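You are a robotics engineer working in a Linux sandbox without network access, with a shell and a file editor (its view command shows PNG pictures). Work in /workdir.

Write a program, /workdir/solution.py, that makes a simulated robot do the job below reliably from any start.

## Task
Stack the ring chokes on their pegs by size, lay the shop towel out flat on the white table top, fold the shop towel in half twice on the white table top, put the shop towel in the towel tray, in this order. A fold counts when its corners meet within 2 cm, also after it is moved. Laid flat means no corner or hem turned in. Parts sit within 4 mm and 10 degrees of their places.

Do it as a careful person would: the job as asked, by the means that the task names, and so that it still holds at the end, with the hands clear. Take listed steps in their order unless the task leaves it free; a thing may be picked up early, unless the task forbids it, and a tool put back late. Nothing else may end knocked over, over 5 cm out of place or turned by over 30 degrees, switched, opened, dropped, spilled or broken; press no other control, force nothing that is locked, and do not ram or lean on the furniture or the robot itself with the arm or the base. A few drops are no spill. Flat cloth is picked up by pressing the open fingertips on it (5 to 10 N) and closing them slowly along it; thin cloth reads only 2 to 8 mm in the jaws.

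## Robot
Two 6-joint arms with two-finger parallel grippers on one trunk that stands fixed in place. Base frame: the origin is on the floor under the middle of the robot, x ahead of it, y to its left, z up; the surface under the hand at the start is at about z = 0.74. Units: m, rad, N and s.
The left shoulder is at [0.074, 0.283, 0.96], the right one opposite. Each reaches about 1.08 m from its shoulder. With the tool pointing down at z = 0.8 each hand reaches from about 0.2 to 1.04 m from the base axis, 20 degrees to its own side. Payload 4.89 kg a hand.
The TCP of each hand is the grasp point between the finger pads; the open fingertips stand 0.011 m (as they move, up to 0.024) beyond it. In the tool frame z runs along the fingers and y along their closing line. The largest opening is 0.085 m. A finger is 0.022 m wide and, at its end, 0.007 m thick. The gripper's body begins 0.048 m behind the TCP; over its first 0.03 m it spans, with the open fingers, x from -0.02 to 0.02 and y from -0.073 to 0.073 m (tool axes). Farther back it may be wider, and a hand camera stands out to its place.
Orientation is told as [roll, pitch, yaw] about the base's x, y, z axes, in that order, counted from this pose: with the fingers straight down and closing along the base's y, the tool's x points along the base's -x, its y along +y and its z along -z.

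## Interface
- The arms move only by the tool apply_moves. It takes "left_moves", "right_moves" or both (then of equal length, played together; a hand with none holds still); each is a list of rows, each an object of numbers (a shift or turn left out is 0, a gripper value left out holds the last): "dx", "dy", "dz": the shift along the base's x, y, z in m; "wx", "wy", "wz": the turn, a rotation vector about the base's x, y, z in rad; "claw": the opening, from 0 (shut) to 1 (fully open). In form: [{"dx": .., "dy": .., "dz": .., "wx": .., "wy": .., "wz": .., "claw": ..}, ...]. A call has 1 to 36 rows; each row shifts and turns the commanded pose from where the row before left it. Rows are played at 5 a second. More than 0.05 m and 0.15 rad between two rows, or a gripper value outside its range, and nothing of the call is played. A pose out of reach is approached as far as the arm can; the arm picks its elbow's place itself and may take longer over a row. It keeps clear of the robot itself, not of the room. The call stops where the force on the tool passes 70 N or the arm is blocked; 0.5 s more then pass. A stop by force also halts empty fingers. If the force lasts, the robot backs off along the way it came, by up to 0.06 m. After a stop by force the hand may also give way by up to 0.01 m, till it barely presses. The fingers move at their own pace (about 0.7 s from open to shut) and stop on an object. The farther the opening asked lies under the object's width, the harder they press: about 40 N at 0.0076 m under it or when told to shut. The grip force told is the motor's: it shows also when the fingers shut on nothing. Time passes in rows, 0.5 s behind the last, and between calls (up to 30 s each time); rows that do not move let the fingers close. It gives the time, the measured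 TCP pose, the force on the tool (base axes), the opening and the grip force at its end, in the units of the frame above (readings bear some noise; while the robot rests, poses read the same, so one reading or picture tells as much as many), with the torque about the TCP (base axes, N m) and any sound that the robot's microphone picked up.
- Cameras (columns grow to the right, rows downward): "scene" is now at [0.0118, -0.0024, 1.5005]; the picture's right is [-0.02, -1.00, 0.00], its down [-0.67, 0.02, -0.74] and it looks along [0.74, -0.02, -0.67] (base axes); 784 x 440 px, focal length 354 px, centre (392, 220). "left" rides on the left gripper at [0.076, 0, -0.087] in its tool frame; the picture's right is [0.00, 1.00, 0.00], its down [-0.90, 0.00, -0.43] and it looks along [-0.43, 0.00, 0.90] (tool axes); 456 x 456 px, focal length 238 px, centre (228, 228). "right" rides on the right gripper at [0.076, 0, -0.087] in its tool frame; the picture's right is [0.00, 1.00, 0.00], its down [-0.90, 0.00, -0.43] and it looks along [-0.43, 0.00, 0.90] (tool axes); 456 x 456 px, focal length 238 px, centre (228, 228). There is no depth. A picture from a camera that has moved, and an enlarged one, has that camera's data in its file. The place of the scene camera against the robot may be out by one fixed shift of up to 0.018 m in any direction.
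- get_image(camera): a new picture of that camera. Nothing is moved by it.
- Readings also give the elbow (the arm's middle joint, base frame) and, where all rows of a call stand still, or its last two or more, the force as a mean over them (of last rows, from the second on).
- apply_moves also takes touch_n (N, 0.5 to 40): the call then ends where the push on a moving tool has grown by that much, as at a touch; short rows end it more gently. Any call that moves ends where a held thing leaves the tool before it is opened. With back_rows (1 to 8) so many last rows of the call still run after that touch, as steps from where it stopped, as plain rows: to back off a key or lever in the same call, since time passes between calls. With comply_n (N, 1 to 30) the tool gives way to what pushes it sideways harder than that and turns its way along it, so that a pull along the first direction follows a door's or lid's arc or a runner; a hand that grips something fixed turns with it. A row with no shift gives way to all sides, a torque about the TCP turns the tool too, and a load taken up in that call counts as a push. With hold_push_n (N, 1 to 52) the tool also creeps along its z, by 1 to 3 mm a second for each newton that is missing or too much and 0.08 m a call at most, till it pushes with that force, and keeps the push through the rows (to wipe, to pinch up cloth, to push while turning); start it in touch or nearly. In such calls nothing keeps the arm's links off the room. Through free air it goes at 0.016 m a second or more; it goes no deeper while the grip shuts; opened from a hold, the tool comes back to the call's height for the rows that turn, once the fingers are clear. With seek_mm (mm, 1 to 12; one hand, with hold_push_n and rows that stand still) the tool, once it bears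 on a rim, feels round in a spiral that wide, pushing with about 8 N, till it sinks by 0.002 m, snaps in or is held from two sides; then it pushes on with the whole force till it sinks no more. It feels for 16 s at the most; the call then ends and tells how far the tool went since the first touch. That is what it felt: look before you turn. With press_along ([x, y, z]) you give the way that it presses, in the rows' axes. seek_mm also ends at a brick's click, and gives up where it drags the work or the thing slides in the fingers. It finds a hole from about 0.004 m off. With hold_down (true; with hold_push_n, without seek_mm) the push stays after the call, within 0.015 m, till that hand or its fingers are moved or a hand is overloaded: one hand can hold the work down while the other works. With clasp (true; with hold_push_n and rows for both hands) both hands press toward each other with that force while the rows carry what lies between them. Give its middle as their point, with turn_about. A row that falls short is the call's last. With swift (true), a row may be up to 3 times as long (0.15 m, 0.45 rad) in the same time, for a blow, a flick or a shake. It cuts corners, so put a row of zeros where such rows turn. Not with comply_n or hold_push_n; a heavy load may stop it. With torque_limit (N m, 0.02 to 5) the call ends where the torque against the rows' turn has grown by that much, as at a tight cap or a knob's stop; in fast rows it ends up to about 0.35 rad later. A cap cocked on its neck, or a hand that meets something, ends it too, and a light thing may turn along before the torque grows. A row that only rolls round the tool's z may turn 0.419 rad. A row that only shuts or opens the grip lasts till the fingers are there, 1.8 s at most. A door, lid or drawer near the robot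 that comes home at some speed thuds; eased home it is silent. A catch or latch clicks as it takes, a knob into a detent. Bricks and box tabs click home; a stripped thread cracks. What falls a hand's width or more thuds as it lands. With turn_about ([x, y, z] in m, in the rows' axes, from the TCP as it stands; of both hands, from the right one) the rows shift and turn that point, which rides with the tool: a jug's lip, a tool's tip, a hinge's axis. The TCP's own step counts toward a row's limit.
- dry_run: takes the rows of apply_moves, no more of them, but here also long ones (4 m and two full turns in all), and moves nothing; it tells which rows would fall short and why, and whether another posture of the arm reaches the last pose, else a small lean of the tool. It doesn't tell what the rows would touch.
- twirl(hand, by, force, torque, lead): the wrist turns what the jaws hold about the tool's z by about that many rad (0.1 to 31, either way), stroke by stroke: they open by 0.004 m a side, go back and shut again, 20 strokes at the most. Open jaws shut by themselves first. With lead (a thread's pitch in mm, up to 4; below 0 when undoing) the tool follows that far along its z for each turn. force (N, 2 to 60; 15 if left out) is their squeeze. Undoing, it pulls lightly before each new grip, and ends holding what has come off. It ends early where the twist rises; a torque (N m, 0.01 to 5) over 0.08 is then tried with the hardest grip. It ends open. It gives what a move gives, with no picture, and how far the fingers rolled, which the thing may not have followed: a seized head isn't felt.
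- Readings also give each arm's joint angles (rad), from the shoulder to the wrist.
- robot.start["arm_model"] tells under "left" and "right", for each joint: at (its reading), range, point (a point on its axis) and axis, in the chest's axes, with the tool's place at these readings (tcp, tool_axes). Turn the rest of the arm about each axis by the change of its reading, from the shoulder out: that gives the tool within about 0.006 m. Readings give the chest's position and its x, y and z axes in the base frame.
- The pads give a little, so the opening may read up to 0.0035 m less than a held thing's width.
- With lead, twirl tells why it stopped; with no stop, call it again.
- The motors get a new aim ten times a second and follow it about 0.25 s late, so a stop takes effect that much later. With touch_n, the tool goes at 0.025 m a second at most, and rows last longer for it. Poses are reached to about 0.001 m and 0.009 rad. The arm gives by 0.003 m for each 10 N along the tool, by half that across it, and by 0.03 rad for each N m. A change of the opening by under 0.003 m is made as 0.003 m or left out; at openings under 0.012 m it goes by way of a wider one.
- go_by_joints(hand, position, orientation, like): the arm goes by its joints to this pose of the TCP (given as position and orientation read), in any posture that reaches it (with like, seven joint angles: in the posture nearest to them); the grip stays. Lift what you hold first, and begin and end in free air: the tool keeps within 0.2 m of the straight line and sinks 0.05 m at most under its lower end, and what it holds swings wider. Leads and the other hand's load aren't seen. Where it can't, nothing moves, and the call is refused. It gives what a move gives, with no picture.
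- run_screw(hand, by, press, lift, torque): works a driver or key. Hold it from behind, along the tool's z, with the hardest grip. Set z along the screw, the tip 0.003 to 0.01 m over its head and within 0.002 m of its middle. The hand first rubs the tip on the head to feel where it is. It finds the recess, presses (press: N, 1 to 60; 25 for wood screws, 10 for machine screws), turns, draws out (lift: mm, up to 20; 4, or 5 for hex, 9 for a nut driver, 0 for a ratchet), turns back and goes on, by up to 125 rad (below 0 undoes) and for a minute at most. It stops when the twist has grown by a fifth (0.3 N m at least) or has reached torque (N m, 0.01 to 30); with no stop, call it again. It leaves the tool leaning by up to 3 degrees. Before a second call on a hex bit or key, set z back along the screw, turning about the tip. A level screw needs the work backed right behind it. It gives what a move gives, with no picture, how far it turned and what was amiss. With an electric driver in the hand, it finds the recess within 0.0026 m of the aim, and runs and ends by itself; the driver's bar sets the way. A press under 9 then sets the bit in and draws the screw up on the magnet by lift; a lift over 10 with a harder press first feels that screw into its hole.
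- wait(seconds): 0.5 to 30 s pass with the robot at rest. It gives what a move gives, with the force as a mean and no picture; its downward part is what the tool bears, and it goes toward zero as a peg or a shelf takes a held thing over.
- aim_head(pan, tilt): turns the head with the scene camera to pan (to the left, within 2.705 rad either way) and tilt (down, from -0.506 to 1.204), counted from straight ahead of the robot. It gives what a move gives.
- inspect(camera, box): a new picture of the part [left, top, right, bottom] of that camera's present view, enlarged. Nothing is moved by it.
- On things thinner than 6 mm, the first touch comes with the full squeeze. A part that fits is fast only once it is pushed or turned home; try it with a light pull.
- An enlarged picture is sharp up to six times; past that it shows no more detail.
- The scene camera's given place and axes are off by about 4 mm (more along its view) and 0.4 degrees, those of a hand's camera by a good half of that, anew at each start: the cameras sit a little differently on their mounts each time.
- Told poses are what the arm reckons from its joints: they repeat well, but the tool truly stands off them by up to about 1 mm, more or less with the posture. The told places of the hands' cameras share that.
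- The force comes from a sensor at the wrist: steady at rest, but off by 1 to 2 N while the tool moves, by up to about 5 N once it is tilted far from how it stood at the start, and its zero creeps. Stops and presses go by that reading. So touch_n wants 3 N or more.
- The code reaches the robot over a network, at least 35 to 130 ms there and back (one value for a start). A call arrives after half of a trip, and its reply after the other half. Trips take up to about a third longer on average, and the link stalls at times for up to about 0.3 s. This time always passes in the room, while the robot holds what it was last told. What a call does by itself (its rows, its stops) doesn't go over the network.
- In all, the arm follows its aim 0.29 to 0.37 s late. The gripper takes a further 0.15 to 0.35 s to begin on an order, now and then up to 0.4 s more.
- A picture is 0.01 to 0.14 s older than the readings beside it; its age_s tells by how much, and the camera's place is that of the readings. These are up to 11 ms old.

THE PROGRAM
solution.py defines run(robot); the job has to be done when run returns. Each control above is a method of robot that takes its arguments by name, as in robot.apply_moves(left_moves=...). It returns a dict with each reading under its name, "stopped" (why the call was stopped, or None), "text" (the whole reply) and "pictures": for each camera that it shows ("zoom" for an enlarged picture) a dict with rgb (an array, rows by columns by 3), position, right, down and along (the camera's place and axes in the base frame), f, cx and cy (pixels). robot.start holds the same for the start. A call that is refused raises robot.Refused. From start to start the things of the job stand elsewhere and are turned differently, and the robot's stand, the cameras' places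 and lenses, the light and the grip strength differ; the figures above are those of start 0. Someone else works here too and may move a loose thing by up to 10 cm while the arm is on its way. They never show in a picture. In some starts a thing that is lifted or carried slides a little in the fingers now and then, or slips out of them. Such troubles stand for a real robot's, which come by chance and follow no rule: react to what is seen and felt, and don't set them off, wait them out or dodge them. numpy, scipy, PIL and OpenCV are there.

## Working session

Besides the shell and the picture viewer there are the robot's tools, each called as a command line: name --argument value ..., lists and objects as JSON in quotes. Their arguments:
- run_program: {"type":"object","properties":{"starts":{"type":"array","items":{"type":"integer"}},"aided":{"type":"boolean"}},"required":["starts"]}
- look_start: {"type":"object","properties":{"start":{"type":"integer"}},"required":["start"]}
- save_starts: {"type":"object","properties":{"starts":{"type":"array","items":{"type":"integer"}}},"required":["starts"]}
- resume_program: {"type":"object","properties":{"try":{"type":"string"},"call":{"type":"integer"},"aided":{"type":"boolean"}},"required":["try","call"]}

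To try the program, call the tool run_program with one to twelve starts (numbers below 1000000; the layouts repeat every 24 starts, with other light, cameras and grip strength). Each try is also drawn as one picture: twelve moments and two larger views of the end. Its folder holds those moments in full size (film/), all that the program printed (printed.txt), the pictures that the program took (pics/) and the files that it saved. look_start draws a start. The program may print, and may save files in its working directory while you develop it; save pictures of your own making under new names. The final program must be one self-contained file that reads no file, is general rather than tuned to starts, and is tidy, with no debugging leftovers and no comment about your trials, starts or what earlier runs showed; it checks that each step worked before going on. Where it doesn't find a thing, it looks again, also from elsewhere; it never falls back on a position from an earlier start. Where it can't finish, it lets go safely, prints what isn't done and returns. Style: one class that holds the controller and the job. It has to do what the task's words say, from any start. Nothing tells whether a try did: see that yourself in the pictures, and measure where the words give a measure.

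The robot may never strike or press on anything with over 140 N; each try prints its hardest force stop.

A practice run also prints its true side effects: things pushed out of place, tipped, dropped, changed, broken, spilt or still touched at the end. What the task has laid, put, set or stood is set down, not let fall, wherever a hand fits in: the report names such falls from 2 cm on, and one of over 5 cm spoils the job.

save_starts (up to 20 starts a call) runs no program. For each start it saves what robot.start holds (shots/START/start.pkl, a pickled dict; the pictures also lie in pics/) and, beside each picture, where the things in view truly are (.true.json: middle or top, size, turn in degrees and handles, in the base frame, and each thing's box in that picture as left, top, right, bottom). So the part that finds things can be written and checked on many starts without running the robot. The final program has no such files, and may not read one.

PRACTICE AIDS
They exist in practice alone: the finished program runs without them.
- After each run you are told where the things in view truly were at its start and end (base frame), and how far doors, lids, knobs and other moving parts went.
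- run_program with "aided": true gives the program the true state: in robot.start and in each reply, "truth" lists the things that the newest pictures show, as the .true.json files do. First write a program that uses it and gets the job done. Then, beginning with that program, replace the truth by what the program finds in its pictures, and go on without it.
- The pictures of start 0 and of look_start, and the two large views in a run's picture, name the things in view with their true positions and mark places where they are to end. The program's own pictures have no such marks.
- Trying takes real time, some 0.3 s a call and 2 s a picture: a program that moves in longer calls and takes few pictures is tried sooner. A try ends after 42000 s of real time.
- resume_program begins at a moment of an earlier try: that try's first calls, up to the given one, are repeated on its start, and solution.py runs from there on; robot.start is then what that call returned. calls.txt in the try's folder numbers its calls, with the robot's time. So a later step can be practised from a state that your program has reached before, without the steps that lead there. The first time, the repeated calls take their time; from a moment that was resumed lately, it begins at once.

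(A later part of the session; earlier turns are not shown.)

```bash
cd /workdir; cat dev/p_head.py dev/p_core.py
```

```text
"""Stack the ring chokes on their pegs, lay the shop towel flat, fold it twice, put it in the tray.

A pose is (x, y, z, yaw, lean_x, lean_y): the TCP, the turn about the vertical, and the lean of
the fingers away from straight down, as a horizontal vector whose length is the angle.
Pictures are read by colour relative to the white table top, which cancels shadows and casts.
"""
from types import SimpleNamespace

import cv2
import numpy as np
from scipy import ndimage, optimize
from scipy.spatial.transform import Rotation

HANDS = ("left", "right")
ROW_KEYS = ("dx", "dy", "dz", "wx", "wy", "wz")
SIDE = {"left": 1, "right": -1}
PARK = {"left": (0.50, 0.42, 1.02), "right": (0.46, -0.55, 1.02)}
DOWN = [0, 0, -1]
FULL_OPENING = 0.085
TIP = 0.024                                    # shut fingertips beyond the TCP
TABLE_HEIGHT = 0.74                            # first guess; it is measured by touch
BOARD_THICKNESS = 0.018
CHOKE_NAMES = ("small", "medium", "large")
CHOKE_RADIUS = (0.0173, 0.0222, 0.0274)
CHOKE_HEIGHT = (0.013, 0.016, 0.018)
TOWEL_LENGTH, TOWEL_WIDTH = 0.455, 0.34
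OVERHANG = 0.021                               # of a hem past the table's edge, to be taken by its faces
BITE = 0.024                                   # cloth between the pads
MARGIN = 0.020                                 # along a hem, from the corner to the pads' middle
HEM_LEAN = 0.95
HEM_OPENING = 0.05
# Trailing hanging cloth onto a surface: (part of the way, part of the height).
TRAIL = ((0.015, 1.01), (0.14, 0.93), (0.26, 0.85), (0.57, 0.56), (0.86, 0.2), (0.965, 0.045), (1, 0))
# Carrying a hem over a fold: (part of the way, height over the fold's radius, lean).
ARCH = ((0.01, 0.08, 0.9), (0.25, 0.55, 0.45), (0.48, 0.93, 0), (0.63, 0.79, 0), (0.78, 0.53, 0), (0.93, 0.2, 0), (1, 0, 0))


def unit(v):
    return np.asarray(v, float) / np.linalg.norm(v)


def heading(angle):
    return np.array([np.cos(angle), np.sin(angle)])


def bearing(v):
    return np.arctan2(v[1], v[0])


def left_of(v):
    return np.array([-v[1], v[0]])


def turned(v, angle):
    return np.cos(angle) * np.asarray(v) + np.sin(angle) * left_of(v)


def gap(a, b):
    return float(np.linalg.norm(np.subtract(a, b)))


def disc(radius):
    size = 2 * int(round(radius)) + 1
    return cv2.getStructuringElement(cv2.MORPH_ELLIPSE, (size, size))


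def morph(mask, operation, radius):
    return cv2.morphologyEx(mask.astype(np.uint8), operation, disc(radius)) > 0


def blobs(mask, least=1):
    """The connected parts of a mask with at least so many cells, largest first."""
    labels, _ = ndimage.label(mask)
    sizes = np.bincount(labels.ravel())[1:]
    return [labels == i + 1 for i in np.argsort(-sizes) if sizes[i] >= least]


def turn_of(pose):
    return Rotation.from_rotvec([pose[5], -pose[4], 0]) * Rotation.from_rotvec([0, 0, pose[3]])


def finger_axis(pose):
    return turn_of(pose).apply([0, 0, -1])


def tip_length(opening):
    """How far the fingertips stand beyond the TCP at an opening."""
    return TIP - 0.057 + np.sqrt(0.057 ** 2 - (opening / 2 - 0.0065) ** 2)


def pose_at(point, yaw, lean=(0, 0), beyond=TIP):
    """The pose that puts the spot `beyond` the TCP at a point."""
    pose = np.r_[point, yaw, lean].astype(float)
    pose[:3] -= beyond * finger_axis(pose)
    return pose


def project(pic, points):
    local = (np.asarray(points) - pic.position) @ pic.axes.T
    return pic.centre + pic.f * local[..., :2] / np.maximum(local[..., 2:], 1e-3)


def rays(pic, pixels):
    local = (np.asarray(pixels, float) - pic.centre) / pic.f
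    return local @ pic.axes[:2] + pic.axes[2]


def on_level(pic, pixels, z):
    """Where the rays through some pixels meet the height z."""
    ray = rays(pic, pixels)
    return pic.position + ray * (z - pic.position[2]) / np.minimum(ray[..., 2:], -1e-3)


def read(image, pixels):
    """An image's values at a 2-D array of pixels; NaN outside of it."""
    return cv2.remap(image.astype(np.float32), (pixels - 0.5).astype(np.float32), None,
                     cv2.INTER_LINEAR, borderValue=(np.nan,) * 4)


def top_view(pic, middle, half, z, cell):
    """A picture's colours redrawn on a level grid, whose first index runs along x."""
    counts = np.round(np.broadcast_to(half, 2) / cell).astype(int)
    steps = [np.arange(-n, n + 1) * cell for n in counts]
    xy = np.stack(np.meshgrid(*steps, indexing="ij"), -1) + np.asarray(middle)[:2]
    colours = read(pic.colours, project(pic, np.dstack([xy, np.full(xy.shape[:2], z)])))
    return SimpleNamespace(xy=xy, cell=cell, colours=colours)


def cell_values(view, grid, points):
    """The values of a top view's grid at some points."""
    index = (np.asarray(points)[..., :2] - view.xy[0, 0]) / view.cell
    return ndimage.map_coordinates(grid.astype(float), np.moveaxis(np.atleast_2d(index), -1, 0),
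                                   order=1, mode="nearest")


def is_table(colours, tolerance=0.06):
    return (np.hypot(colours[..., 0], colours[..., 1]) < tolerance) & (colours[..., 2] > -0.95)


def is_copper(colours):
    return (colours[..., 0] > 0.33) & (colours[..., 1] > 0.22)


def is_wood(colours):
    red, yellow = colours[..., 0], colours[..., 1]
    return (yellow > 0.14) & (red > 0.3 * yellow) & (red < 1.05 * yellow) & (red < 0.33)


def is_red(colours):
    return (colours[..., 0] > 0.33) & (colours[..., 1] < 0.3 * colours[..., 0])


def is_blue(colours):
    return (colours[..., 0] < -0.11) & (colours[..., 1] < -0.11)


def cloth_mask(view):
    """The cells of a top view that show the towel: red squares, pale stripes and a pale hem."""
    red, yellow = view.colours[..., 0], view.colours[..., 1]
    squares = morph(is_red(view.colours), cv2.MORPH_OPEN, 0.002 / view.cell)
    parts = blobs(morph(squares, cv2.MORPH_CLOSE, 0.009 / view.cell), 0.004 / view.cell ** 2)
    if not parts:
        return squares & False
    tinted = (red > 0.07) & (yellow < 0.07) & morph(parts[0], cv2.MORPH_DILATE, 0.012 / view.cell)
    cloth = morph(morph(parts[0] | tinted, cv2.MORPH_CLOSE, 0.002 / view.cell), cv2.MORPH_OPEN, 0.002 / view.cell)
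    return ndimage.binary_fill_holes(blobs(cloth)[0])


def outline_of(view, mask):
    """A mask's outline, anticlockwise, as points one millimetre apart."""
    contour = max(cv2.findContours(mask.astype(np.uint8), cv2.RETR_EXTERNAL, cv2.CHAIN_APPROX_NONE)[0], key=len)
    points = ndimage.gaussian_filter1d(view.xy[contour[:, 0, 1], contour[:, 0, 0]], 1, axis=0, mode="wrap")
    if cv2.contourArea(points.astype(np.float32), oriented=True) < 0:
        points = points[::-1]
    points = np.vstack([points, points[0]])
    run = np.r_[0, np.cumsum(np.linalg.norm(np.diff(points, axis=0), axis=1))]
    return np.transpose([np.interp(np.arange(0, run[-1], 0.001), run, part) for part in points.T])


def stretch(outline, index, first, last):
    """The part of an outline from `first` to `last` metres past one of its points."""
    return outline.take(index + np.linspace(first * 1000, last * 1000, 20).round().astype(int), axis=0, mode="wrap")


def direction(points):
    """The way that a run of points takes."""
    way = np.linalg.svd(points - points.mean(axis=0))[2][0]
    return way * np.sign(way @ (points[-1] - points[0]))


def missing_tip(outline, index):
    """How far a corner falls short of where its two sides would meet."""
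    sides = [stretch(outline, index, 0.025 * way, 0.085 * way) for way in (-1, 1)]
    normals = np.array([left_of(direction(side)) for side in sides])
    if abs(np.linalg.det(normals)) < 0.7:
        return np.inf
    tip = np.linalg.solve(normals, [normal @ side.mean(axis=0) for normal, side in zip(normals, sides)])
    inside = cv2.pointPolygonTest(outline.astype(np.float32), tuple(map(float, tip)), True)
    return max(0.0, -inside)


class Job:
    def __init__(self, robot):
        self.robot = robot
        self.now = robot.start
        self.table_z = TABLE_HEIGHT
        self.table = None                      # (near, right) and (far, left) corner of the top
        self.mount = {camera: np.zeros(6) for camera in HANDS + ("scene",)}
        self.white = {}
        self.scene = robot.start["pictures"]["scene"]
        self.hand_view = {hand: self.camera_in_tool(hand) for hand in HANDS}
        self.overview = None
        self.pegs = None
        self.board = None
        self.towel_spot = None

    # ---------------------------------------------------------------- moving

    def pose(self, hand):
        turn = Rotation.from_euler("xyz", self.now[f"{hand}_orientation"])
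        axis = turn.apply([0, 0, -1])
        lean = axis[:2] * np.arccos(np.clip(-axis[2], -1, 1)) / max(np.hypot(*axis[:2]), 1e-9)
        yaw = (turn_of(np.r_[0, 0, 0, 0, lean]).inv() * turn).as_rotvec()[2]
        return np.r_[self.now[f"{hand}_position"], yaw, lean]

    def tip(self, hand):
        return self.pose(hand)[:3] + TIP * finger_axis(self.pose(hand))

    def opening(self, hand):
        return self.now[f"{hand}_gripper_width"]

    def force(self, hand):
        return np.array(self.now[f"{hand}_force"])

    def play(self, rows, **options):
        """Play rows for one or both hands; returns why they were stopped, or None."""
        for first in range(0, max(map(len, rows.values())), 36):
            calls = {f"{hand}_moves": part[first:first + 36] for hand, part in rows.items()}
            self.now = self.robot.apply_moves(**calls, **options)
            if self.now["stopped"]:
                return self.now["stopped"]
        return None

    def move(self, paths, step=0.048, opening=None, rest=1, **options):
        """Lead the hands together through their poses; returns why they were stopped, or None."""
        legs = {hand: np.vstack([self.pose(hand), path]) for hand, path in paths.items()}
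        spans = np.array([np.diff(leg, axis=0) for leg in legs.values()])
        turns = np.abs(spans[..., 3]) + np.linalg.norm(spans[..., 4:], axis=-1)
        needed = np.maximum(np.linalg.norm(spans[..., :3], axis=-1) / step, turns / 0.145)
        marks = np.r_[0, np.cumsum(np.maximum(np.ceil(needed.max(axis=0)), 1))]
        rows = {}
        for hand, leg in legs.items():
            poses = np.array([np.interp(np.arange(marks[-1] + 1), marks, part) for part in leg.T]).T
            shifts = [np.r_[b[:3] - a[:3], (turn_of(b) * turn_of(a).inv()).as_rotvec()]
                      for a, b in zip(poses, poses[1:])] + [np.zeros(6)] * rest
            rows[hand] = [dict(zip(ROW_KEYS, map(float, shift))) for shift in shifts]
            if opening is not None:
                rows[hand][0]["claw"] = min(1.0, opening / FULL_OPENING)
        return self.play(rows, **options)

    def grip(self, hands, opening):
        return self.play({hand: [{"claw": min(1.0, opening / FULL_OPENING)}] for hand in hands})

    def shifted(self, hand, shift):
        return self.pose(hand) + np.r_[shift, 0, 0, 0]

    def settle_at(self, hand, pose):
        """Bring the hand exactly to a pose that it is already close to."""
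        for _ in range(3):
            if gap(self.pose(hand)[:3], pose[:3]) < 0.0004:
                break
            self.move({hand: [pose]})

    def spare_reach(self, hand, pose):
        """How much farther the arm could stretch at a pose; below zero it is out of reach."""
        model = self.robot.start["arm_model"][hand]
        points, normal = np.array(model["point"]), unit(model["axis"][1])
        links = np.diff(points[[1, 3, 4]], axis=0)
        arm = np.linalg.norm(links - np.outer(links @ normal, normal), axis=1).sum()
        sideways = (points[5] - points[0]) @ normal
        axis = finger_axis(pose)
        wrist = pose[:3] - (points[5][2] - model["tcp"][2]) * axis
        wrist = wrist - self.robot.start["chest position"] - points[0]
        plane = bearing(wrist) - np.arcsin(sideways / np.hypot(*wrist[:2]))
        normal = np.r_[left_of(heading(plane)), 0]
        wrist = wrist - sideways * normal - gap(points[6][:2], points[5][:2]) * unit(np.cross(axis, normal))
        return arm - 0.003 - np.linalg.norm(wrist)

    def outward(self, hand, point):
        return unit(np.asarray(point)[:2] - self.robot.start["arm_model"][hand]["point"][0][:2])

    def within_reach(self, hand, pose, direction=None):
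        """The pose, leaned about the fingertips just enough to be reached; None if it can't be."""
        pose = np.asarray(pose, float)
        tip = pose[:3] + TIP * finger_axis(pose)
        direction = self.outward(hand, tip) if direction is None else direction
        for angle in np.arange(0, 0.9, 0.03):
            leaned = pose_at(tip, pose[3], pose[4:] + angle * direction)
            if self.spare_reach(hand, leaned) > 0:
                return leaned
        return None

    def travel(self, goals, opening=None, height=0.10):
        """Go to poses by way of a safe height of the fingertips over the table."""
        paths = {}
        for hand, goal in goals.items():
            ends = np.array([self.pose(hand), goal], float)
            ends[:, 2] = np.maximum(ends[:, 2], self.table_z + height + TIP)
            ends = [self.within_reach(hand, end) for end in ends]
            if any(end is None for end in ends):
                raise RuntimeError(f"{np.round(goal[:3], 2)} is out of the {hand} hand's reach")
            paths[hand] = ends + [goal]
        return self.move(paths, opening=opening)

    def park(self, hands=HANDS):
        away = {hand: np.r_[PARK[hand], self.pose(hand)[3], 0, 0]
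                for hand in hands if gap(self.pose(hand)[:3], PARK[hand]) > 0.02}
        if away:
            self.travel(away)

    # ---------------------------------------------------------------- looking

    def camera_in_tool(self, hand):
        told = self.robot.start["pictures"][hand]
        back = Rotation.from_euler("xyz", self.robot.start[f"{hand}_orientation"]).inv()
        return SimpleNamespace(
            position=back.apply(told["position"] - np.array(self.robot.start[f"{hand}_position"])),
            axes=back.apply([told["right"], told["down"], told["along"]]),
            f=told["f"], centre=np.array([told["cx"], told["cy"]]), shape=told["rgb"].shape)

    @staticmethod
    def mounted(told, mount):
        """A picture's camera, corrected by a shift and a turn in its own axes."""
        axes = np.array([told["right"], told["down"], told["along"]])
        return SimpleNamespace(position=told["position"] + mount[:3] @ axes,
                               axes=Rotation.from_rotvec(mount[3:]).as_matrix() @ axes,
                               f=told["f"], centre=np.array([told["cx"], told["cy"]]), told=told)

    def develop(self, camera, told):
        """A picture with its corrected camera and its (red, yellow, light) relative to the table."""
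        pic = self.mounted(told, self.mount[camera])
        logs = np.log(told["rgb"].astype(np.float32) + 4)
        colours = np.dstack([logs[..., 0] - logs[..., 1], logs[..., 1] - logs[..., 2], logs.max(axis=2)])
        colours = cv2.GaussianBlur(colours, (0, 0), 1.0)
        pixels = np.stack(np.meshgrid(*(np.arange(0, n, 3) for n in colours.shape[1::-1])), -1)
        spots = on_level(pic, pixels, self.table_z)[..., :2]
        low, high = self.table if self.table is not None else ((0.6, -0.5), (1.1, 0.5))
        seen = colours[::3, ::3][((spots > low) & (spots < high)).all(axis=-1)]
        white = self.white.get(camera, np.array([0.1, 0.1, 4.7]))
        near = np.hypot(*(seen[:, :2] - white[:2]).T) < (0.05 if camera in self.white else 0.2)
        seen = seen[near & (seen[:, 2] > white[2] - 0.6)]
        if len(seen) > 1000:
            counts, reds, yellows = np.histogram2d(seen[:, 0], seen[:, 1], bins=24)
            i, j = np.unravel_index(ndimage.gaussian_filter(counts, 1).argmax(), counts.shape)
            white = np.median(seen[np.hypot(seen[:, 0] - reds[i], seen[:, 1] - yellows[j]) < 0.04], axis=0)
            self.white[camera] = white
        pic.colours = colours - white.astype(np.float32)
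        return pic

    def look(self, camera, points):
        """An enlarged picture of the part of a camera's view that holds some points."""
        if camera == "scene":
            lens, shape = self.mounted(self.scene, self.mount[camera]), self.scene["rgb"].shape
        else:
            fixed, pose = self.hand_view[camera], self.pose(camera)
            lens = SimpleNamespace(position=pose[:3] + turn_of(pose).apply(fixed.position), f=fixed.f,
                                   axes=turn_of(pose).apply(fixed.axes), centre=fixed.centre)
            shape = fixed.shape
        pixels, size = project(lens, points), np.array(shape[1::-1])
        span = size * np.clip((np.ptp(pixels, axis=0) / size).max(), 1 / 6, 1)
        corner = np.clip((pixels.min(axis=0) + pixels.max(axis=0) - span) / 2, 0, size - span)
        reply = self.robot.inspect(camera=camera, box=[int(v) for v in np.r_[corner, corner + span]])
        return self.develop(camera, reply["pictures"]["zoom"])

    def look_around(self, camera, middle, half, z=None):
        corners = np.asarray(middle)[:2] + half * np.array([[1, 1], [1, -1], [-1, 1], [-1, -1]])
        return self.look(camera, np.c_[corners, np.full(4, self.table_z if z is None else z)])

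    def find_table(self, pic):
        view = top_view(pic, (0.9, 0), (0.6, 1.1), self.table_z, 0.004)
        parts = blobs(morph(is_table(view.colours, 0.035), cv2.MORPH_OPEN, 4), 5000)
        if not parts:
            return None
        top = morph(parts[0], cv2.MORPH_CLOSE, 8)
        bounds = []
        for axis in (0, 1):
            values = np.ma.array(view.xy[..., axis], mask=~top)
            bounds.append([np.percentile(values.min(axis=axis).compressed(), 35),
                           np.percentile(values.max(axis=axis).compressed(), 65)])
        return np.array(bounds).T

    def face_table(self):
        """Turn the head to the table and find the edges of its top."""
        self.park()
        for pan in (0.0, -0.4, 0.4):
            self.now = self.robot.aim_head(pan=pan, tilt=0.75)
            self.now = self.robot.wait(seconds=0.5)
            self.scene = self.robot.get_image(camera="scene")["pictures"]["scene"]
            self.table = self.find_table(self.develop("scene", self.scene))
            if self.table is not None:
                return
        raise RuntimeError("the white table top was not found")

    def survey(self):
        """With the hands out of the way, a top view of the whole table."""
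        self.park()
        middle, half = self.table.mean(axis=0), np.ptp(self.table, axis=0) / 2
        pic = self.look_around("scene", middle, half)
        self.overview = self.table_view(pic, middle, half, self.table_z + 0.008, 0.002)
        return pic

    def table_view(self, pic, middle, half, z, cell):
        """A top view in which all that lies beyond the table's edges is blank."""
        view = top_view(pic, middle, half, z, cell)
        below = on_level(pic, project(pic, np.dstack([view.xy, np.full(view.xy.shape[:2], z)])), self.table_z)
        inside = (below[..., :2] > self.table[0] + 0.004) & (below[..., :2] < self.table[1] - 0.004)
        view.colours[~inside.all(axis=-1)] = np.nan
        return view

    def free_spot(self, hand, near, radius):
        """The bare spot of the table nearest to a point that the hand reaches with ease."""
        view = self.overview
        room = ndimage.distance_transform_edt(np.pad(is_table(view.colours), 1))[1:-1, 1:-1] * view.cell
        spots, room = view.xy[::4, ::4].reshape(-1, 2), room[::4, ::4].ravel()
        cost = np.linalg.norm(spots - near[:2], axis=1) + 30 * np.maximum(radius - room, 0)
        for spot in spots[np.argsort(cost)]:
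            beside_pegs = self.pegs and min(gap(spot, peg.xy) for peg in self.pegs) < 0.11
            if not beside_pegs and self.spare_reach(hand, np.r_[spot, self.table_z + 0.15, 0, 0, 0]) > 0.02:
                return spot
        raise RuntimeError("there is no free spot on the table")

    def feel_table(self, near):
        spot = self.free_spot("left", near, 0.06)
        self.travel({"left": pose_at(np.r_[spot, self.table_z + 0.03], 0)}, opening=0.02)
        if not self.move({"left": [self.shifted("left", (0, 0, -0.06))]}, step=0.004, touch_n=4):
            raise RuntimeError("the table was not felt where it was seen")
        self.table_z = self.pose("left")[2] - tip_length(self.opening("left")) + 0.0003
```

```bash
cd /workdir; cat dev/p_dev.py dev/x_quick.py dev/x6.py dev/mk.sh dev/m_all.py dev/sc.py dev/seq.py dev/off.py
```

```text
# DEV section
import builtins, time
_log = open('log.txt', 'w')
np.set_printoptions(precision=4, suppress=True, linewidth=200, legacy='1.25')
def print(*a): builtins.print(*a, file=_log, flush=True)
class Spy:
    def __init__(s, robot):
        s.r = robot; s.start = robot.start; s.truth = robot.start.get('truth'); s.Refused = robot.Refused; s.n = 0; s.pics = 0
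    def __getattr__(s, k):
        f = getattr(s.r, k)
        def g(**a):
            r = f(**a); s.n += 1
            if r.get('truth') is not None and k in ('inspect', 'get_image'): s.truth = r['truth']
            if k == 'apply_moves':
                for l in r['text'].split('\n'):
                    if 'out of reach' in l or 'sound' in l or 'clear' in l or 'blocked' in l or 'left the tool' in l: print('   !', s.n, l[:200])
            return r
        return g
def vs_truth(self, p):
    T = [t for t in self.robot.truth or [] if 'choke' in t['name']]
    if not T: return ''
    t = min(T, key=lambda t: gap(t['centre'], p))
    return f"{t['name'][0]}{np.round((p - t['centre']) * 1000, 1)} tilt {t['tilt']}"
Job.vs_truth = vs_truth
def _tw(self): return next((t for t in self.robot.truth or [] if t['name'] == 'shop towel'), None)
def vs_towel(self, towel=None):
    t = _tw(self)
    if not t: return ''
    C = np.array(t['own_corners'])
    if towel is None:
        D = np.linalg.norm(C[:, None, :2] - C[None, :, :2], axis=-1)
        return f"open {t['lies_open']} maxgap {D.max() * 1000:.0f} " + str(np.round(C * 1000).astype(int).tolist()).replace(' ', '')
    return f"open {t['lies_open']} " + self.vs_points(towel.corners)
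def vs_points(self, P):
    t = _tw(self)
    if not t: return ''
    C = np.array(t['own_corners']); out = []
    for p in P:
        c = C[np.linalg.norm(C[:, :2] - p, axis=1).argmin()]; out.append(np.round(np.r_[c[:2] - p, c[2] - .741] * 1000).astype(int).tolist())
    return 'true-seen ' + str(out).replace(' ', '')
def state(self, hs):
    return f"t{self.now['t']:.0f} n{self.robot.n} " + ' '.join(f"{h[0]}:w{self.opening(h)*1000:.1f} {str(np.round(self.tip(h)*1000).astype(int).tolist()).replace(' ', '')} lean{np.hypot(*self.pose(h)[4:]):.2f}" for h in hs)
Job.vs_towel = vs_towel; Job.vs_points = vs_points; Job.state = state; Job.P = {}

def start_no(job):
    M={0.68195853: 0, 0.55486599: 1, 0.61155852: 2, 0.57885576: 3, 0.56176049: 4, 0.55285867: 5, 0.5183513: 6, 0.54235302: 7, 0.67415687: 8, 0.64956822: 9, 0.63737033: 10, 0.57556285: 11, 0.69096143: 12, 0.61746569: 13, 0.67575349: 14, 0.57746182: 15, 0.55845132: 16, 0.55236207: 17, 0.59376589: 18, 0.53375754: 19, 0.52436469: 20, 0.60935282: 21, 0.51826973: 22, 0.5137521: 23}
    s=job.robot.start; k=s['left_position'][0]+s['right_position'][0]*1e-4
    return M[min(M,key=lambda a:abs(a-k))]
def quick_setup(s):
    """calibrate, then move the rings out of the lane by truth"""
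    n = start_no(s); dy = 0.05 if n in (15, 17, 23) else 0
    s.face_table(); s.table_z = 0.74; s.calibrate(s.survey())
    s.table = s.find_table(s.develop('scene', s.scene))
    s.board = SimpleNamespace(middle=np.array([.92, .235 + dy]), across=np.array([1., 0]), half=np.array([.04, .1]))
    spots = [np.array([x, y + dy]) for y in (0.48, 0.42, 0.36, 0.3) for x in (0.63, 0.69, 0.75, 0.81, 0.87, 0.93)]
    for _ in range(3):
        s.survey()
        R = [t for t in s.robot.truth if 'choke' in t['name']]; P = [np.array(t['centre']) for t in R]
        if all(c[1] > 0.175 + dy for c in P): break
        for i, t in enumerate(R):
            c = P[i]
            if c[1] > 0.175 + dy: continue
            size = CHOKE_NAMES.index(t['name'].split()[0])
            spot = max((p for p in spots if not (p[0] > 0.84 and p[1] < 0.38 + dy)), key=lambda p: min(.064, min(gap(p, q[:2]) for q in P)))
            g = s.grasp_pose(c, size, np.pi / 2 if c[0] < .83 or c[1] < .09 + dy else 0.0)
            s.travel({'left': g + (0, 0, .03, 0, 0, 0)}, opening=2 * CHOKE_RADIUS[size] + 0.012, height=0.04)
            s.move({'left': [g]}); s.grip(['left'], 0)
            e = np.r_[spot, g[2] + 0.004, g[3:]]
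            s.move({'left': [g + (0, 0, .035, -0, 0, 0), np.r_[0.78, g[1], g[2] + .035, g[3:]], e + (0, 0, .035, 0, 0, 0), e]}); s.grip(['left'], 2 * CHOKE_RADIUS[size] + 0.008)
            P[i] = np.r_[spot, c[2]]
    return n
def show(job, tag, height):
    job.park(); t = job.see_towel(height)
    print(tag, job.state([]), job.vs_towel(), 'top', _tw(job) and _tw(job)['top_z'])
    return t
A, C, S, B = (0, -1), (0, 1), (-1, 0), (1, 0)
V = {0: (dict(), [(A, .5, 1), (S, .5, 1)]),
     1: (dict(back=0.0, w=.04), [(C, .5, 1), (S, .5, 1)]),
     2: (dict(part=.6, w=.085), [(A, .5, -1), (S, .5, 1)]),
     3: (dict(h=.006, arch=.85), [(S, .5, 1), (S, .5, 1)]),
     4: (dict(part=.6, back=0.02, h=.016), [(A, .65, 1), (S, .5, -1)]),
     5: (dict(deep=.008, arch=1.08), [(C, .5, -1), (S, .5, 1)]),
     6: (dict(push=8, w=.04), [(S, .5, -1), (A, .5, 1)]),
     8: (dict(part=.8, h=.006, w=.085), [(C, .5, 1), (S, .65, 1)])}
def run(robot):
    T = time.time()
    job = Job(Spy(robot))
    try:
        n = quick_setup(job); job.P = dict(passes=3, **V[n][0]); print(V[n])
        job.see_workplace(); job.feel_edge(); job.park(); print('edge', job.edge, job.tray.middle, job.tray.half, job.state([]), time.time() - T)
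        towel = job.lay_flat(); print('FLAT', job.state([]), job.vs_towel())
        for _ in range(2):
            if job.fold(towel.sides[[3, 1]], 0.002): break
        piece = show(job, 'F1', 0.004)
        job.turn_towel(piece, job.facing(piece, 1), 0.035)
        piece = show(job, 'T1', 0.004)
        for _ in range(2):
            if job.fold(piece.sides[[3, 1]], 0.004): break
        show(job, 'F2', 0.006)
        for (way, m3, flip), goal in zip(V[n][1], (np.array([.82, -.19]), np.array([.795, -.535]))):
            job.P.update(m3=m3, flip=flip)
            for _ in range(2):
                packet = job.bring_end_over(np.array(way), 0.006); way = S
                if job.put_in_tray(packet, goal): break
            job.look_around('scene', goal, 0.17); print('END', job.state([]), job.vs_towel(), 'top', _tw(job)['top_z'])
    except RuntimeError as e:
        print('ERR', e); builtins.print('ERR', e)
    print('end', job.now['t'], time.time() - T, job.robot.n)
#!/bin/bash
# mk.sh main.py : dev build with logging
cd /workdir/dev; cat p_head.py p_core.py p_rings.py $(ls p_towel.py p_main.py 2>/dev/null) p_dev.py "$@" > ../solution.py; python3 -m py_compile ../solution.py

def start_no(job):
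    M={0.68195853: 0, 0.55486599: 1, 0.61155852: 2, 0.57885576: 3, 0.56176049: 4, 0.55285867: 5, 0.5183513: 6, 0.54235302: 7, 0.67415687: 8, 0.64956822: 9, 0.63737033: 10, 0.57556285: 11, 0.69096143: 12, 0.61746569: 13, 0.67575349: 14, 0.57746182: 15, 0.55845132: 16, 0.55236207: 17, 0.59376589: 18, 0.53375754: 19, 0.52436469: 20, 0.60935282: 21, 0.51826973: 22, 0.5137521: 23}
    s=job.robot.start; k=s['left_position'][0]+s['right_position'][0]*1e-4
    return M[min(M,key=lambda a:abs(a-k))]
def show(job, tag, height):
    job.park(); t = job.see_towel(height); job.look_around('scene', t.middle, 0.16 if tag != 'F1' else 0.25)
    print(tag, job.state([]), job.vs_towel(), 'seen', np.round(t.corners * 1000).astype(int).tolist(), 'top', _tw(job) and _tw(job)['top_z'])
    return t
def run(robot):
    T = time.time()
    job = Job(Spy(robot)); n = start_no(job)
    job.P = dict(passes=7, end='hems' if n % 2 else 'crease')
    try:
        job.face_table()
        job.survey()
        job.feel_table(np.array([0.72, 0.15])); print('table', job.table.ravel(), job.table_z)
        job.calibrate(job.survey()); print({k: np.round(v * 1000, 1) for k, v in job.mount.items()}, job.now['t'], time.time() - T)
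        job.table = job.find_table(job.develop('scene', job.scene)); print(job.table.ravel())
        job.find_pegs(); print(job.board, job.pegs, job.now['t'], time.time() - T)
        try: job.stack_chokes()
        except RuntimeError as e: print('ERR', e)
        print('RINGS', job.state([]), time.time() - T)
        for _ in range(3):
            towel = job.lay_flat()
            print('FLAT', job.state([]), time.time() - T)
            if job.fold_lengthwise(towel) is not None: break
            job.park()
        else: raise RuntimeError('fold1')
        for _ in range(3):
            strip = show(job, 'F1', 0.004)
            if job.fold_across(strip) is not None: break
        else: raise RuntimeError('fold2')
        for _ in range(3):
            packet = show(job, 'F2', 0.006)
            tray = job.see_tray(); print('tray', tray.middle, tray.along, tray.half)
            if job.put_in_tray(packet, tray): break
        job.park(); job.look_around('scene', tray.middle, 0.17); print('END', job.vs_towel(), _tw(job))
    except RuntimeError as e:
        print('ERR', e); builtins.print('ERR', e)
    print('end', job.now['t'], time.time() - T, job.robot.n)
# sc.py out run starts first n H : scene zooms only, from the towel stage on; one row block per start
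import sys,glob,cv2,json,numpy as np
out,run=sys.argv[1:3]; a,b=[int(v) for v in sys.argv[4].split(':')]; H=int(sys.argv[5]); n=int(sys.argv[6]); W=int(H*1.3); T=[]
for s in sys.argv[3].split(','):
    F=[f for f in sorted(glob.glob(f'runs/{run}_start{s}/pics/*zoom.png'),key=lambda f:int(f.split('/')[-1].split('_')[0])) if json.load(open(f[:-4]+'.json'))['position'][2]>1.4]
    f=[json.load(open(x[:-4]+'.json'))['f'] for x in F]
    k=next(i for i in range(2,len(F)) if f[i]>f[1]*1.3 and f[i-1]<f[1]*1.3 and (i>3 or True) and all(v>f[1]*1.3 for v in f[i:i+2]))+1
    F=F[k:]
    for i in range(a,b):
        if not -len(F)<=i<len(F): continue
        im=cv2.imread(F[i]); h,w=im.shape[:2]
        if w>h*1.3: c=int((w-h*1.3)/2); im=im[:,c:w-c]
        im=cv2.resize(im,(W,H),interpolation=cv2.INTER_AREA); im=np.clip(im*(190/np.percentile(im,90)),0,255).astype(np.uint8)
        cv2.putText(im,f'{s}:{i}',(4,16),0,.5,(255,0,0),1); T.append(im)
    while len(T)%n: T.append(np.zeros((H,W,3),np.uint8))
cv2.imwrite(out,np.vstack([np.hstack(T[i:i+n]) for i in range(0,len(T),n)]))
# seq.py out run start first last H ncols : grid of zoom pictures
import sys,glob,cv2,numpy as np
out,run,s=sys.argv[1:4]; F=sorted(glob.glob(f'runs/{run}_start{s}/pics/*zoom.png'))
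I=[]
for p in sys.argv[4].split(','):
    if ':' in p: a,b=p.split(':'); I+=list(range(int(a),int(b) if b else len(F)))
    else: I.append(int(p))
H=int(sys.argv[5]); n=int(sys.argv[6]); W=int(H*1.3); T=[]
for i in I:
    if i>=len(F): continue
    im=cv2.imread(F[i]); h,w=im.shape[:2]
    if w>h*1.3: c=int((w-h*1.3)/2); im=im[:,c:w-c]
    k=H/h; im=cv2.resize(im,(min(W,int(im.shape[1]*k)),H),interpolation=cv2.INTER_AREA); im=np.clip(im*1.4,0,255).astype(np.uint8)
    im=np.pad(im,((0,0),(0,W-im.shape[1]),(0,0))); cv2.putText(im,f'{s}:{i}',(4,16),0,.5,(0,255,255),1); T.append(im)
while len(T)%n: T.append(np.zeros_like(T[0]))
cv2.imwrite(out,np.vstack([np.hstack(T[i:i+n]) for i in range(0,len(T),n)]))
import pickle, json, glob, numpy as np, cv2, types, sys
src=''.join(open(f'/workdir/dev/{p}.py').read() for p in('p_head','p_core','p_rings','p_towel') if glob.glob(f'/workdir/dev/{p}.py'))
exec(compile(src,'sol','exec'))
np.set_printoptions(precision=4,suppress=True,linewidth=160)
def told(f):
    c=json.load(open(f[:-4]+'.json')); c={k:(np.array(v) if isinstance(v,list) else v) for k,v in c.items()}; c['rgb']=cv2.imread(f)[...,::-1].copy(); return c
def job(s):
    return Job(types.SimpleNamespace(start=pickle.load(open(f'/workdir/shots/{s%24}/start.pkl','rb'))))
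```

```bash
cd /workdir; ls runs/017_start2 | head -30; cat runs/017_start2/log.txt; cat runs/017_start2/printed.txt | tail -30
```

```text
calls.txt
film
film.png
log.txt
pics
printed.txt
solution.py
({'part': 0.6, 'w': 0.085}, [((0, -1), 0.5, -1), ((-1, 0), 0.5, 1)])
  felt 0.5913 0.5913 [-1.5 -0.6  1. ]
edge 0.59125 [ 0.789 -0.526] [0.165 0.138] t90 n43  208.47245264053345
  shape [ -88. -118. -107. -123.] 0.473 [8. 1. 1. 1.] 32 open 0.45 true-seen [[-14,-25,0],[-4,-7,0],[-13,0,1],[-11,-13,0]]
  press t100 n48 l:w0.0 [650,-20,742] lean0.00 r:w0.0 [956,-227,742] lean0.06 [4.6, 4.9]
  slid t105 n49 l:w0.0 [816,100,742] lean0.00 r:w0.0 [828,-270,742] lean0.07 None
  ends [ 795.  116.  605. -177.] open 0.57 true-seen [[-20,-2,0],[-1,-8,0],[-3,-4,1],[-49,88,0]]
  press t118 n55 l:w0.0 [822,95,742] lean0.00 r:w0.0 [639,-188,741] lean0.00 [5.0, 5.0]
  slid t121 n56 l:w0.0 [605,76,742] lean0.00 r:w0.0 [604,-261,742] lean0.01 None
  ends [ 574.   79.  568. -261.] open 0.66 true-seen [[-16,-21,-7],[6,-10,-8],[-2,-5,0],[-30,-41,0]]
  take t137 n65 l:w3.2 [592,79,748] lean0.95 r:w2.0 [593,-261,749] lean0.96 open 0.67 maxgap 471 [[576,74,760],[576,-282,760],[850,-309,741],[897,-44,741]]
  taut 0.3949 1.6 0.2
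  hang t151 n71 l:w2.8 [547,80,1096] lean0.00 r:w2.0 [547,-315,1097] lean0.01
  laid t156 n73 l:w2.8 [922,80,751] lean0.03 r:w2.0 [921,-314,750] lean0.01 open 0.87 maxgap 531 [[922,76,772],[922,-333,770],[596,-343,741],[603,34,747]]
  shape [  59. -105.   77.  -99.] 0.956 [4. 4. 3. 9.] 19 open 0.93 true-seen [[12,-26,7],[-2,-5,0],[2,-4,0],[5,-29,4]]
  ends [ 590.   41.  598. -318.] open 0.93 true-seen [[12,-26,7],[-3,-5,0],[3,-4,0],[5,-29,4]]
  press t173 n81 l:w0.0 [626,41,742] lean0.01 r:w0.0 [634,-317,741] lean0.01 [4.5, 4.8]
  slid t175 n82 l:w0.0 [606,49,742] lean0.00 r:w0.0 [606,-309,742] lean0.01 None
  ends [ 568.   46.  568. -305.] open 0.93 true-seen [[11,-24,9],[7,-9,-10],[2,-5,0],[4,-30,4]]
  take t190 n91 l:w2.8 [593,46,749] lean0.96 r:w2.0 [592,-304,748] lean0.95 open 0.93 maxgap 534 [[933,65,745],[923,-328,741],[574,-330,761],[582,44,758]]
  taut 0.3613 1.6 0.4
  hang t202 n97 l:w2.8 [547,80,1096] lean0.00 r:w2.0 [546,-282,1096] lean0.00
  laid t208 n99 l:w2.8 [922,79,751] lean0.03 r:w2.0 [922,-281,750] lean0.00 open 0.87 maxgap 512 [[592,86,741],[599,-302,741],[922,-306,772],[922,79,765]]
  shape [  73. -103.   68.  -96.] 0.963 [9. 3. 3. 3.] 15 open 0.94 true-seen [[-7,-30,0],[-3,-6,0],[-2,-3,2],[-14,-29,0]]
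  press t224 n106 l:w0.0 [616,97,743] lean0.06 r:w0.0 [932,-283,743] lean0.24 [4.8, 5.4]
  slid t230 n107 l:w0.0 [938,94,742] lean0.06 r:w0.0 [819,-386,743] lean0.24 None
  ends [ 621. -154.  809. -398.] open 0.93 true-seen [[-3,-1,0],[-7,-1,8],[-32,-14,0],[-24,-15,0]]
  press t244 n115 l:w0.0 [648,-133,741] lean0.00 r:w0.0 [837,-376,741] lean0.01 [4.6, 4.6]
  slid t248 n116 l:w0.0 [606,50,741] lean0.01 r:w0.0 [606,-258,742] lean0.01 None
  ends [ 565.   52.  566. -256.] open 0.93 true-seen [[1,-1,-7],[5,-3,-8],[-32,0,0],[-30,7,0]]
  take t265 n127 l:w2.0 [592,51,749] lean0.95 r:w2.0 [593,-257,748] lean0.95 open 0.94 maxgap 529 [[964,85,741],[575,64,762],[577,-275,759],[962,-269,741]]
  taut 0.3216 1.3 0.2
  hang t278 n133 l:w2.0 [546,80,1211] lean0.00 r:w2.0 [546,-242,1211] lean0.00
  laid t284 n135 l:w2.0 [1037,81,749] lean0.54 r:w2.0 [1037,-242,749] lean0.30 open 0.95 maxgap 560 [[613,112,741],[1026,93,769],[1031,-260,769],[610,-240,741]]
ERR not flat
  shape [ 7.  4.  1. -3.] 1.037 [3. 1. 8. 2.] 14 open 1.0 true-seen [[-1,1,0],[-3,-4,0],[-2,-6,0],[3,1,0]]
FLAT t292 n139  open 1.0 maxgap 586 [[613,112,741],[1069,92,741],[1069,-256,741],[610,-240,741]]
  ends [ 613.   90.  614. -216.] open 1.0 true-seen [[-1,1,0],[-2,-4,0],[-2,-7,0],[4,0,0]]
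  press t301 n143 l:w0.0 [648,91,741] lean0.00 r:w0.0 [649,-216,741] lean0.00 [5.4, 6.8]
  slid t303 n144 l:w0.0 [606,80,741] lean0.01 r:w0.0 [605,-226,741] lean0.01 None
  ends [ 572.   78.  568. -226.] open 1.0 true-seen [[-1,3,0],[-1,-3,-2],[-1,-6,0],[5,0,0]]
  take t319 n153 l:w2.0 [592,77,748] lean0.95 r:w2.0 [592,-226,748] lean0.95 open 1.0 maxgap 580 [[577,99,760],[1032,81,741],[1026,-268,741],[573,-246,761]]
  bite 18 [1005.   62.]
  bite 22 [1002. -241.]
  over t325 n155 l:w2.0 [1005,62,753] lean0.42 r:w2.0 [1001,-241,753] lean0.15 open 0.5 maxgap 355 [[997,85,771],[1030,81,741],[1030,-268,741],[997,-261,776]]
F1 t333 n159  open 0.51 maxgap 353 [[1042,85,741],[1029,81,741],[1030,-268,741],[1033,-264,746]] top 0.76
  press t342 n162 l:w0.0 [852,50,745] lean0.36 r:w0.0 [998,-229,743] lean0.15 [4.8, 5.3]
  slid t350 n163 l:w0.0 [965,-23,744] lean0.37 r:w0.0 [682,-158,743] lean0.15 None
T1 t356 n166  open 0.52 maxgap 356 [[996,-212,741],[992,-199,741],[641,-189,741],[645,-191,748]] top 0.759
  ends [ 642.   16.  641. -165.] open 0.52 true-seen [[-2,-225,0],[0,-4,0],[0,7,0],[-26,-213,0]]
  press t364 n170 l:w0.0 [677,16,741] lean0.01 r:w0.0 [675,-165,742] lean0.00 [4.8, 4.7]
  slid t366 n171 l:w0.0 [606,49,742] lean0.01 r:w0.0 [606,-132,742] lean0.00 None
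  ends [ 569.   49.  569. -133.] open 0.51 true-seen [[4,-226,-9],[4,-3,-9],[4,-5,0],[-23,-214,0]]
  take t382 n180 l:w2.8 [592,49,749] lean0.95 r:w2.8 [592,-133,748] lean0.95 open 0.51 maxgap 350 [[927,-178,741],[923,-165,741],[578,-155,758],[578,-156,760]]
  bite 21 [921.  31.]
  bite 19 [ 901. -150.]
  over t387 n182 l:w2.8 [920,31,754] lean0.12 r:w2.8 [901,-151,755] lean0.00 open 0.26 maxgap 30 [[930,-178,742],[926,-165,741],[901,-172,773],[902,-174,772]]
F2 t395 n186  open 0.27 maxgap 14 [[930,-179,741],[926,-166,741],[927,-176,747],[930,-177,743]] top 0.766
  end [ 841. -169.] -1.525 open 0.27 maxgap 14 [[930,-179,741],[926,-166,741],[927,-176,747],[930,-177,743]] [[773, 60], [754, -165], [928, -173], [968, 44]]
  press t403 n190 r:w85.2 [856,-58,730] lean0.00 [4.3]
  slid t413 n192 r:w85.6 [682,-199,730] lean0.00 None
  end [ 568. -187.] 0.021 open 0.27 maxgap 14 [[566,-278,737],[579,-274,739],[568,-275,744],[568,-278,739]] [[569, -99], [566, -274], [805, -288], [805, -108]]
  take t432 n200 r:w4.8 [593,-186,749] lean0.96 open 0.26 maxgap 14 [[564,-277,742],[577,-272,741],[565,-271,747],[565,-275,744]]
  hang t437 n203 r:w4.4 [939,-185,1023] lean0.20 open 0.08 maxgap 86 [[883,-174,1007],[908,-160,979],[897,-245,1024],[884,-202,1007]]
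  over t443 n205 r:w4.4 [725,-185,758] lean0.50 open 0.24 maxgap 106 [[704,-216,741],[741,-158,741],[699,-255,748],[713,-246,741]]
END t451 n209  open 0.25 maxgap 121 [[703,-216,741],[741,-158,741],[699,-271,752],[706,-252,741]] top 0.778
  end [ 696. -188.] -0.112 open 0.25 maxgap 121 [[703,-216,741],[741,-158,741],[699,-271,752],[706,-252,741]] [[687, -107], [705, -268], [950, -278], [924, -101]]
  press t459 n213 r:w85.6 [817,-189,731] lean0.00 [4.5]
  slid t463 n214 r:w86.0 [690,-202,731] lean0.00 None
  end [ 569. -190.] -0.021 open 0.25 maxgap 121 [[584,-212,739],[621,-165,741],[569,-274,742],[586,-252,739]] [[567, -111], [570, -270], [809, -303], [804, -125]]
  take t480 n222 r:w4.8 [593,-190,749] lean0.96 open 0.25 maxgap 116 [[580,-212,739],[618,-165,741],[565,-268,737],[586,-247,740]]
  hang t487 n225 r:w4.4 [674,-525,1024] lean0.00 open 0.08 maxgap 89 [[644,-515,1014],[650,-498,986],[638,-586,1030],[638,-536,1014]]
  over t492 n227 r:w4.4 [891,-524,760] lean0.00 open 0.21 maxgap 118 [[883,-616,782],[863,-500,755],[920,-596,760],[906,-604,785]]
END t500 n231  open 0.24 maxgap 169 [[942,-623,771],[839,-489,751],[944,-600,752],[943,-617,769]] top 0.784
end 499.7 3607.7783267498016 231
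```

```bash
cd /workdir
ls runs/017_start2/pics | wc -l; python3 dev/seq.py dev/v.png 017 2 24: 240 6; for s in 4 6 8; do echo == $s; grep -E "^(F1|T1|F2|END|FLAT|ERR|\(|  hang|  over)" runs/017_start$s/log.txt | cut -c1-220; done
```

```text
132
== 4
({'part': 0.6, 'back': 0.02, 'h': 0.016}, [((0, -1), 0.65, 1), ((-1, 0), 0.5, -1)])
  hang t141 n71 l:w2.6 [588,79,1097] lean0.01 r:w1.6 [587,-312,1095] lean0.00
  hang t192 n99 l:w2.6 [588,80,1095] lean0.00 r:w1.9 [588,-272,1096] lean0.00
  hang t264 n135 l:w1.6 [587,80,1211] lean0.00 r:w1.6 [587,-235,1211] lean0.00
ERR not flat
FLAT t277 n141  open 1.0 maxgap 588 [[616,115,741],[1076,96,745],[1071,-257,745],[612,-236,741]]
  over t308 n157 l:w1.9 [1009,67,757] lean0.42 r:w1.6 [1013,-243,758] lean0.21 open 0.5 maxgap 357 [[1001,88,776],[1026,85,743],[1040,-267,746],[1008,-262,783]]
F1 t315 n161  open 0.51 maxgap 357 [[1047,89,742],[1026,85,741],[1041,-268,741],[1048,-263,745]] top 0.759
T1 t337 n168  open 0.51 maxgap 357 [[998,-217,742],[996,-196,741],[643,-184,741],[646,-190,746]] top 0.756
  over t367 n184 l:w2.6 [915,33,760] lean0.09 r:w2.6 [903,-158,760] lean0.00 open 0.26 maxgap 30 [[930,-186,742],[927,-164,741],[902,-174,781],[903,-179,780]]
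F2 t377 n188  open 0.27 maxgap 21 [[930,-185,741],[927,-164,741],[930,-177,747],[932,-181,742]] top 0.766
  hang t417 n205 r:w3.8 [701,-211,1024] lean0.01 open 0.08 maxgap 29 [[692,-274,1054],[691,-270,1030],[720,-271,1046],[717,-275,1048]]
  over t422 n207 r:w3.8 [914,-210,759] lean0.00 open 0.18 maxgap 55 [[899,-271,792],[904,-265,777],[949,-249,791],[943,-267,781]]
END t431 n211  open 0.19 maxgap 60 [[950,-263,768],[917,-268,763],[970,-239,741],[969,-246,754]] top 0.788
  hang t465 n229 r:w3.2 [917,-523,1030] lean0.05 open 0.07 maxgap 53 [[937,-562,816],[947,-566,864],[910,-528,789],[924,-564,811]]
  over t470 n231 r:w3.2 [696,-524,760] lean0.51 open 0.2 maxgap 66 [[884,-574,757],[848,-582,774],[897,-538,741],[884,-573,755]]
END t478 n235  open 0.22 maxgap 66 [[885,-574,758],[848,-582,773],[897,-538,741],[885,-573,756]] top 0.799
== 6
({'push': 8, 'w': 0.04}, [((-1, 0), 0.5, -1), ((0, -1), 0.5, 1)])
  hang t162 n78 l:w2.0 [545,80,1211] lean0.00 r:w2.3 [546,-218,1210] lean0.00
FLAT t176 n86  open 0.99 maxgap 577 [[616,122,741],[1074,98,743],[1059,-248,756],[611,-231,741]]
  over t207 n102 l:w2.0 [1004,67,753] lean0.38 r:w2.0 [1010,-244,752] lean0.17 open 0.49 maxgap 354 [[996,84,773],[1027,84,742],[1031,-264,756],[1006,-269,774]]
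F1 t215 n106  open 0.51 maxgap 351 [[1041,84,741],[1027,84,741],[1042,-265,743],[1042,-267,745]] top 0.762
T1 t237 n113  open 0.52 maxgap 353 [[995,-213,741],[996,-198,741],[645,-197,741],[643,-197,744]] top 0.759
  over t267 n129 l:w2.7 [918,30,754] lean0.09 r:w2.7 [897,-152,754] lean0.00 open 0.26 maxgap 36 [[928,-179,741],[929,-163,741],[896,-178,771],[897,-174,776]]
F2 t275 n133  open 0.27 maxgap 21 [[927,-179,741],[928,-164,741],[914,-180,744],[925,-179,743]] top 0.765
  hang t310 n149 r:w3.5 [910,-189,967] lean0.02 open 0.08 maxgap 14 [[872,-273,795],[873,-261,799],[883,-269,814],[885,-267,800]]
  over t315 n151 r:w3.5 [753,-189,758] lean0.51 open 0.19 maxgap 43 [[829,-269,742],[837,-255,741],[850,-296,741],[862,-267,741]]
END t322 n155  open 0.2 maxgap 44 [[828,-269,741],[837,-255,741],[851,-297,741],[863,-268,741]] top 0.786
  hang t390 n186 r:w2.3 [681,-543,1015] lean0.00 open 0.26 maxgap 271 [[582,-301,741],[629,-456,807],[631,-568,1009],[609,-310,742]]
  over t395 n188 r:w2.3 [885,-544,757] lean0.00 open 0.31 maxgap 359 [[570,-350,727],[688,-495,759],[842,-585,759],[593,-348,742]]
END t402 n192  open 0.32 maxgap 364 [[570,-350,727],[689,-493,749],[837,-598,747],[593,-348,742]] top 0.793
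== 8
({'part': 0.8, 'h': 0.006, 'w': 0.085}, [((0, 1), 0.5, 1), ((-1, 0), 0.65, 1)])
  hang t176 n87 l:w2.1 [546,79,1210] lean0.00 r:w3.1 [547,-219,1211] lean0.00
  hang t228 n115 l:w2.1 [547,80,1211] lean0.00 r:w2.1 [547,-228,1211] lean0.00
  hang t279 n141 l:w2.1 [547,79,1210] lean0.00 r:w3.1 [547,-229,1211] lean0.00
ERR not flat
FLAT t293 n147  open 0.95 maxgap 560 [[615,120,741],[1040,97,741],[1040,-245,755],[611,-231,741]]
  over t324 n163 l:w2.1 [1034,62,749] lean0.57 r:w2.1 [1037,-238,750] lean0.30 open 0.49 maxgap 343 [[1024,83,765],[1028,81,741],[1048,-259,740],[1043,-257,772]]
F1 t332 n167  open 0.51 maxgap 350 [[1040,85,741],[993,81,741],[1015,-261,741],[1035,-265,749]] top 0.76
T1 t354 n174  open 0.52 maxgap 348 [[993,-226,741],[993,-180,741],[648,-181,741],[646,-204,746]] top 0.759
  over t384 n190 l:w2.9 [918,33,751] lean0.08 r:w2.9 [898,-159,752] lean0.00 open 0.27 maxgap 46 [[921,-192,741],[923,-146,741],[897,-161,767],[898,-185,773]]
F2 t391 n194  open 0.28 maxgap 47 [[921,-193,741],[923,-146,741],[917,-157,751],[925,-186,742]] top 0.772
  hang t430 n211 r:w2.9 [704,-192,1017] lean0.00 open 0.06 maxgap 27 [[653,-148,786],[663,-166,824],[655,-140,819],[648,-148,781]]
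  over t435 n213 r:w2.9 [911,-191,759] lean0.01 open 0.24 maxgap 115 [[728,-91,764],[731,-188,749],[785,-86,741],[745,-78,744]]
END t442 n217  open 0.25 maxgap 116 [[727,-89,763],[729,-188,749],[785,-86,741],[744,-78,744]] top 0.797
ERR the folded towel could not be slid to the table's edge
```

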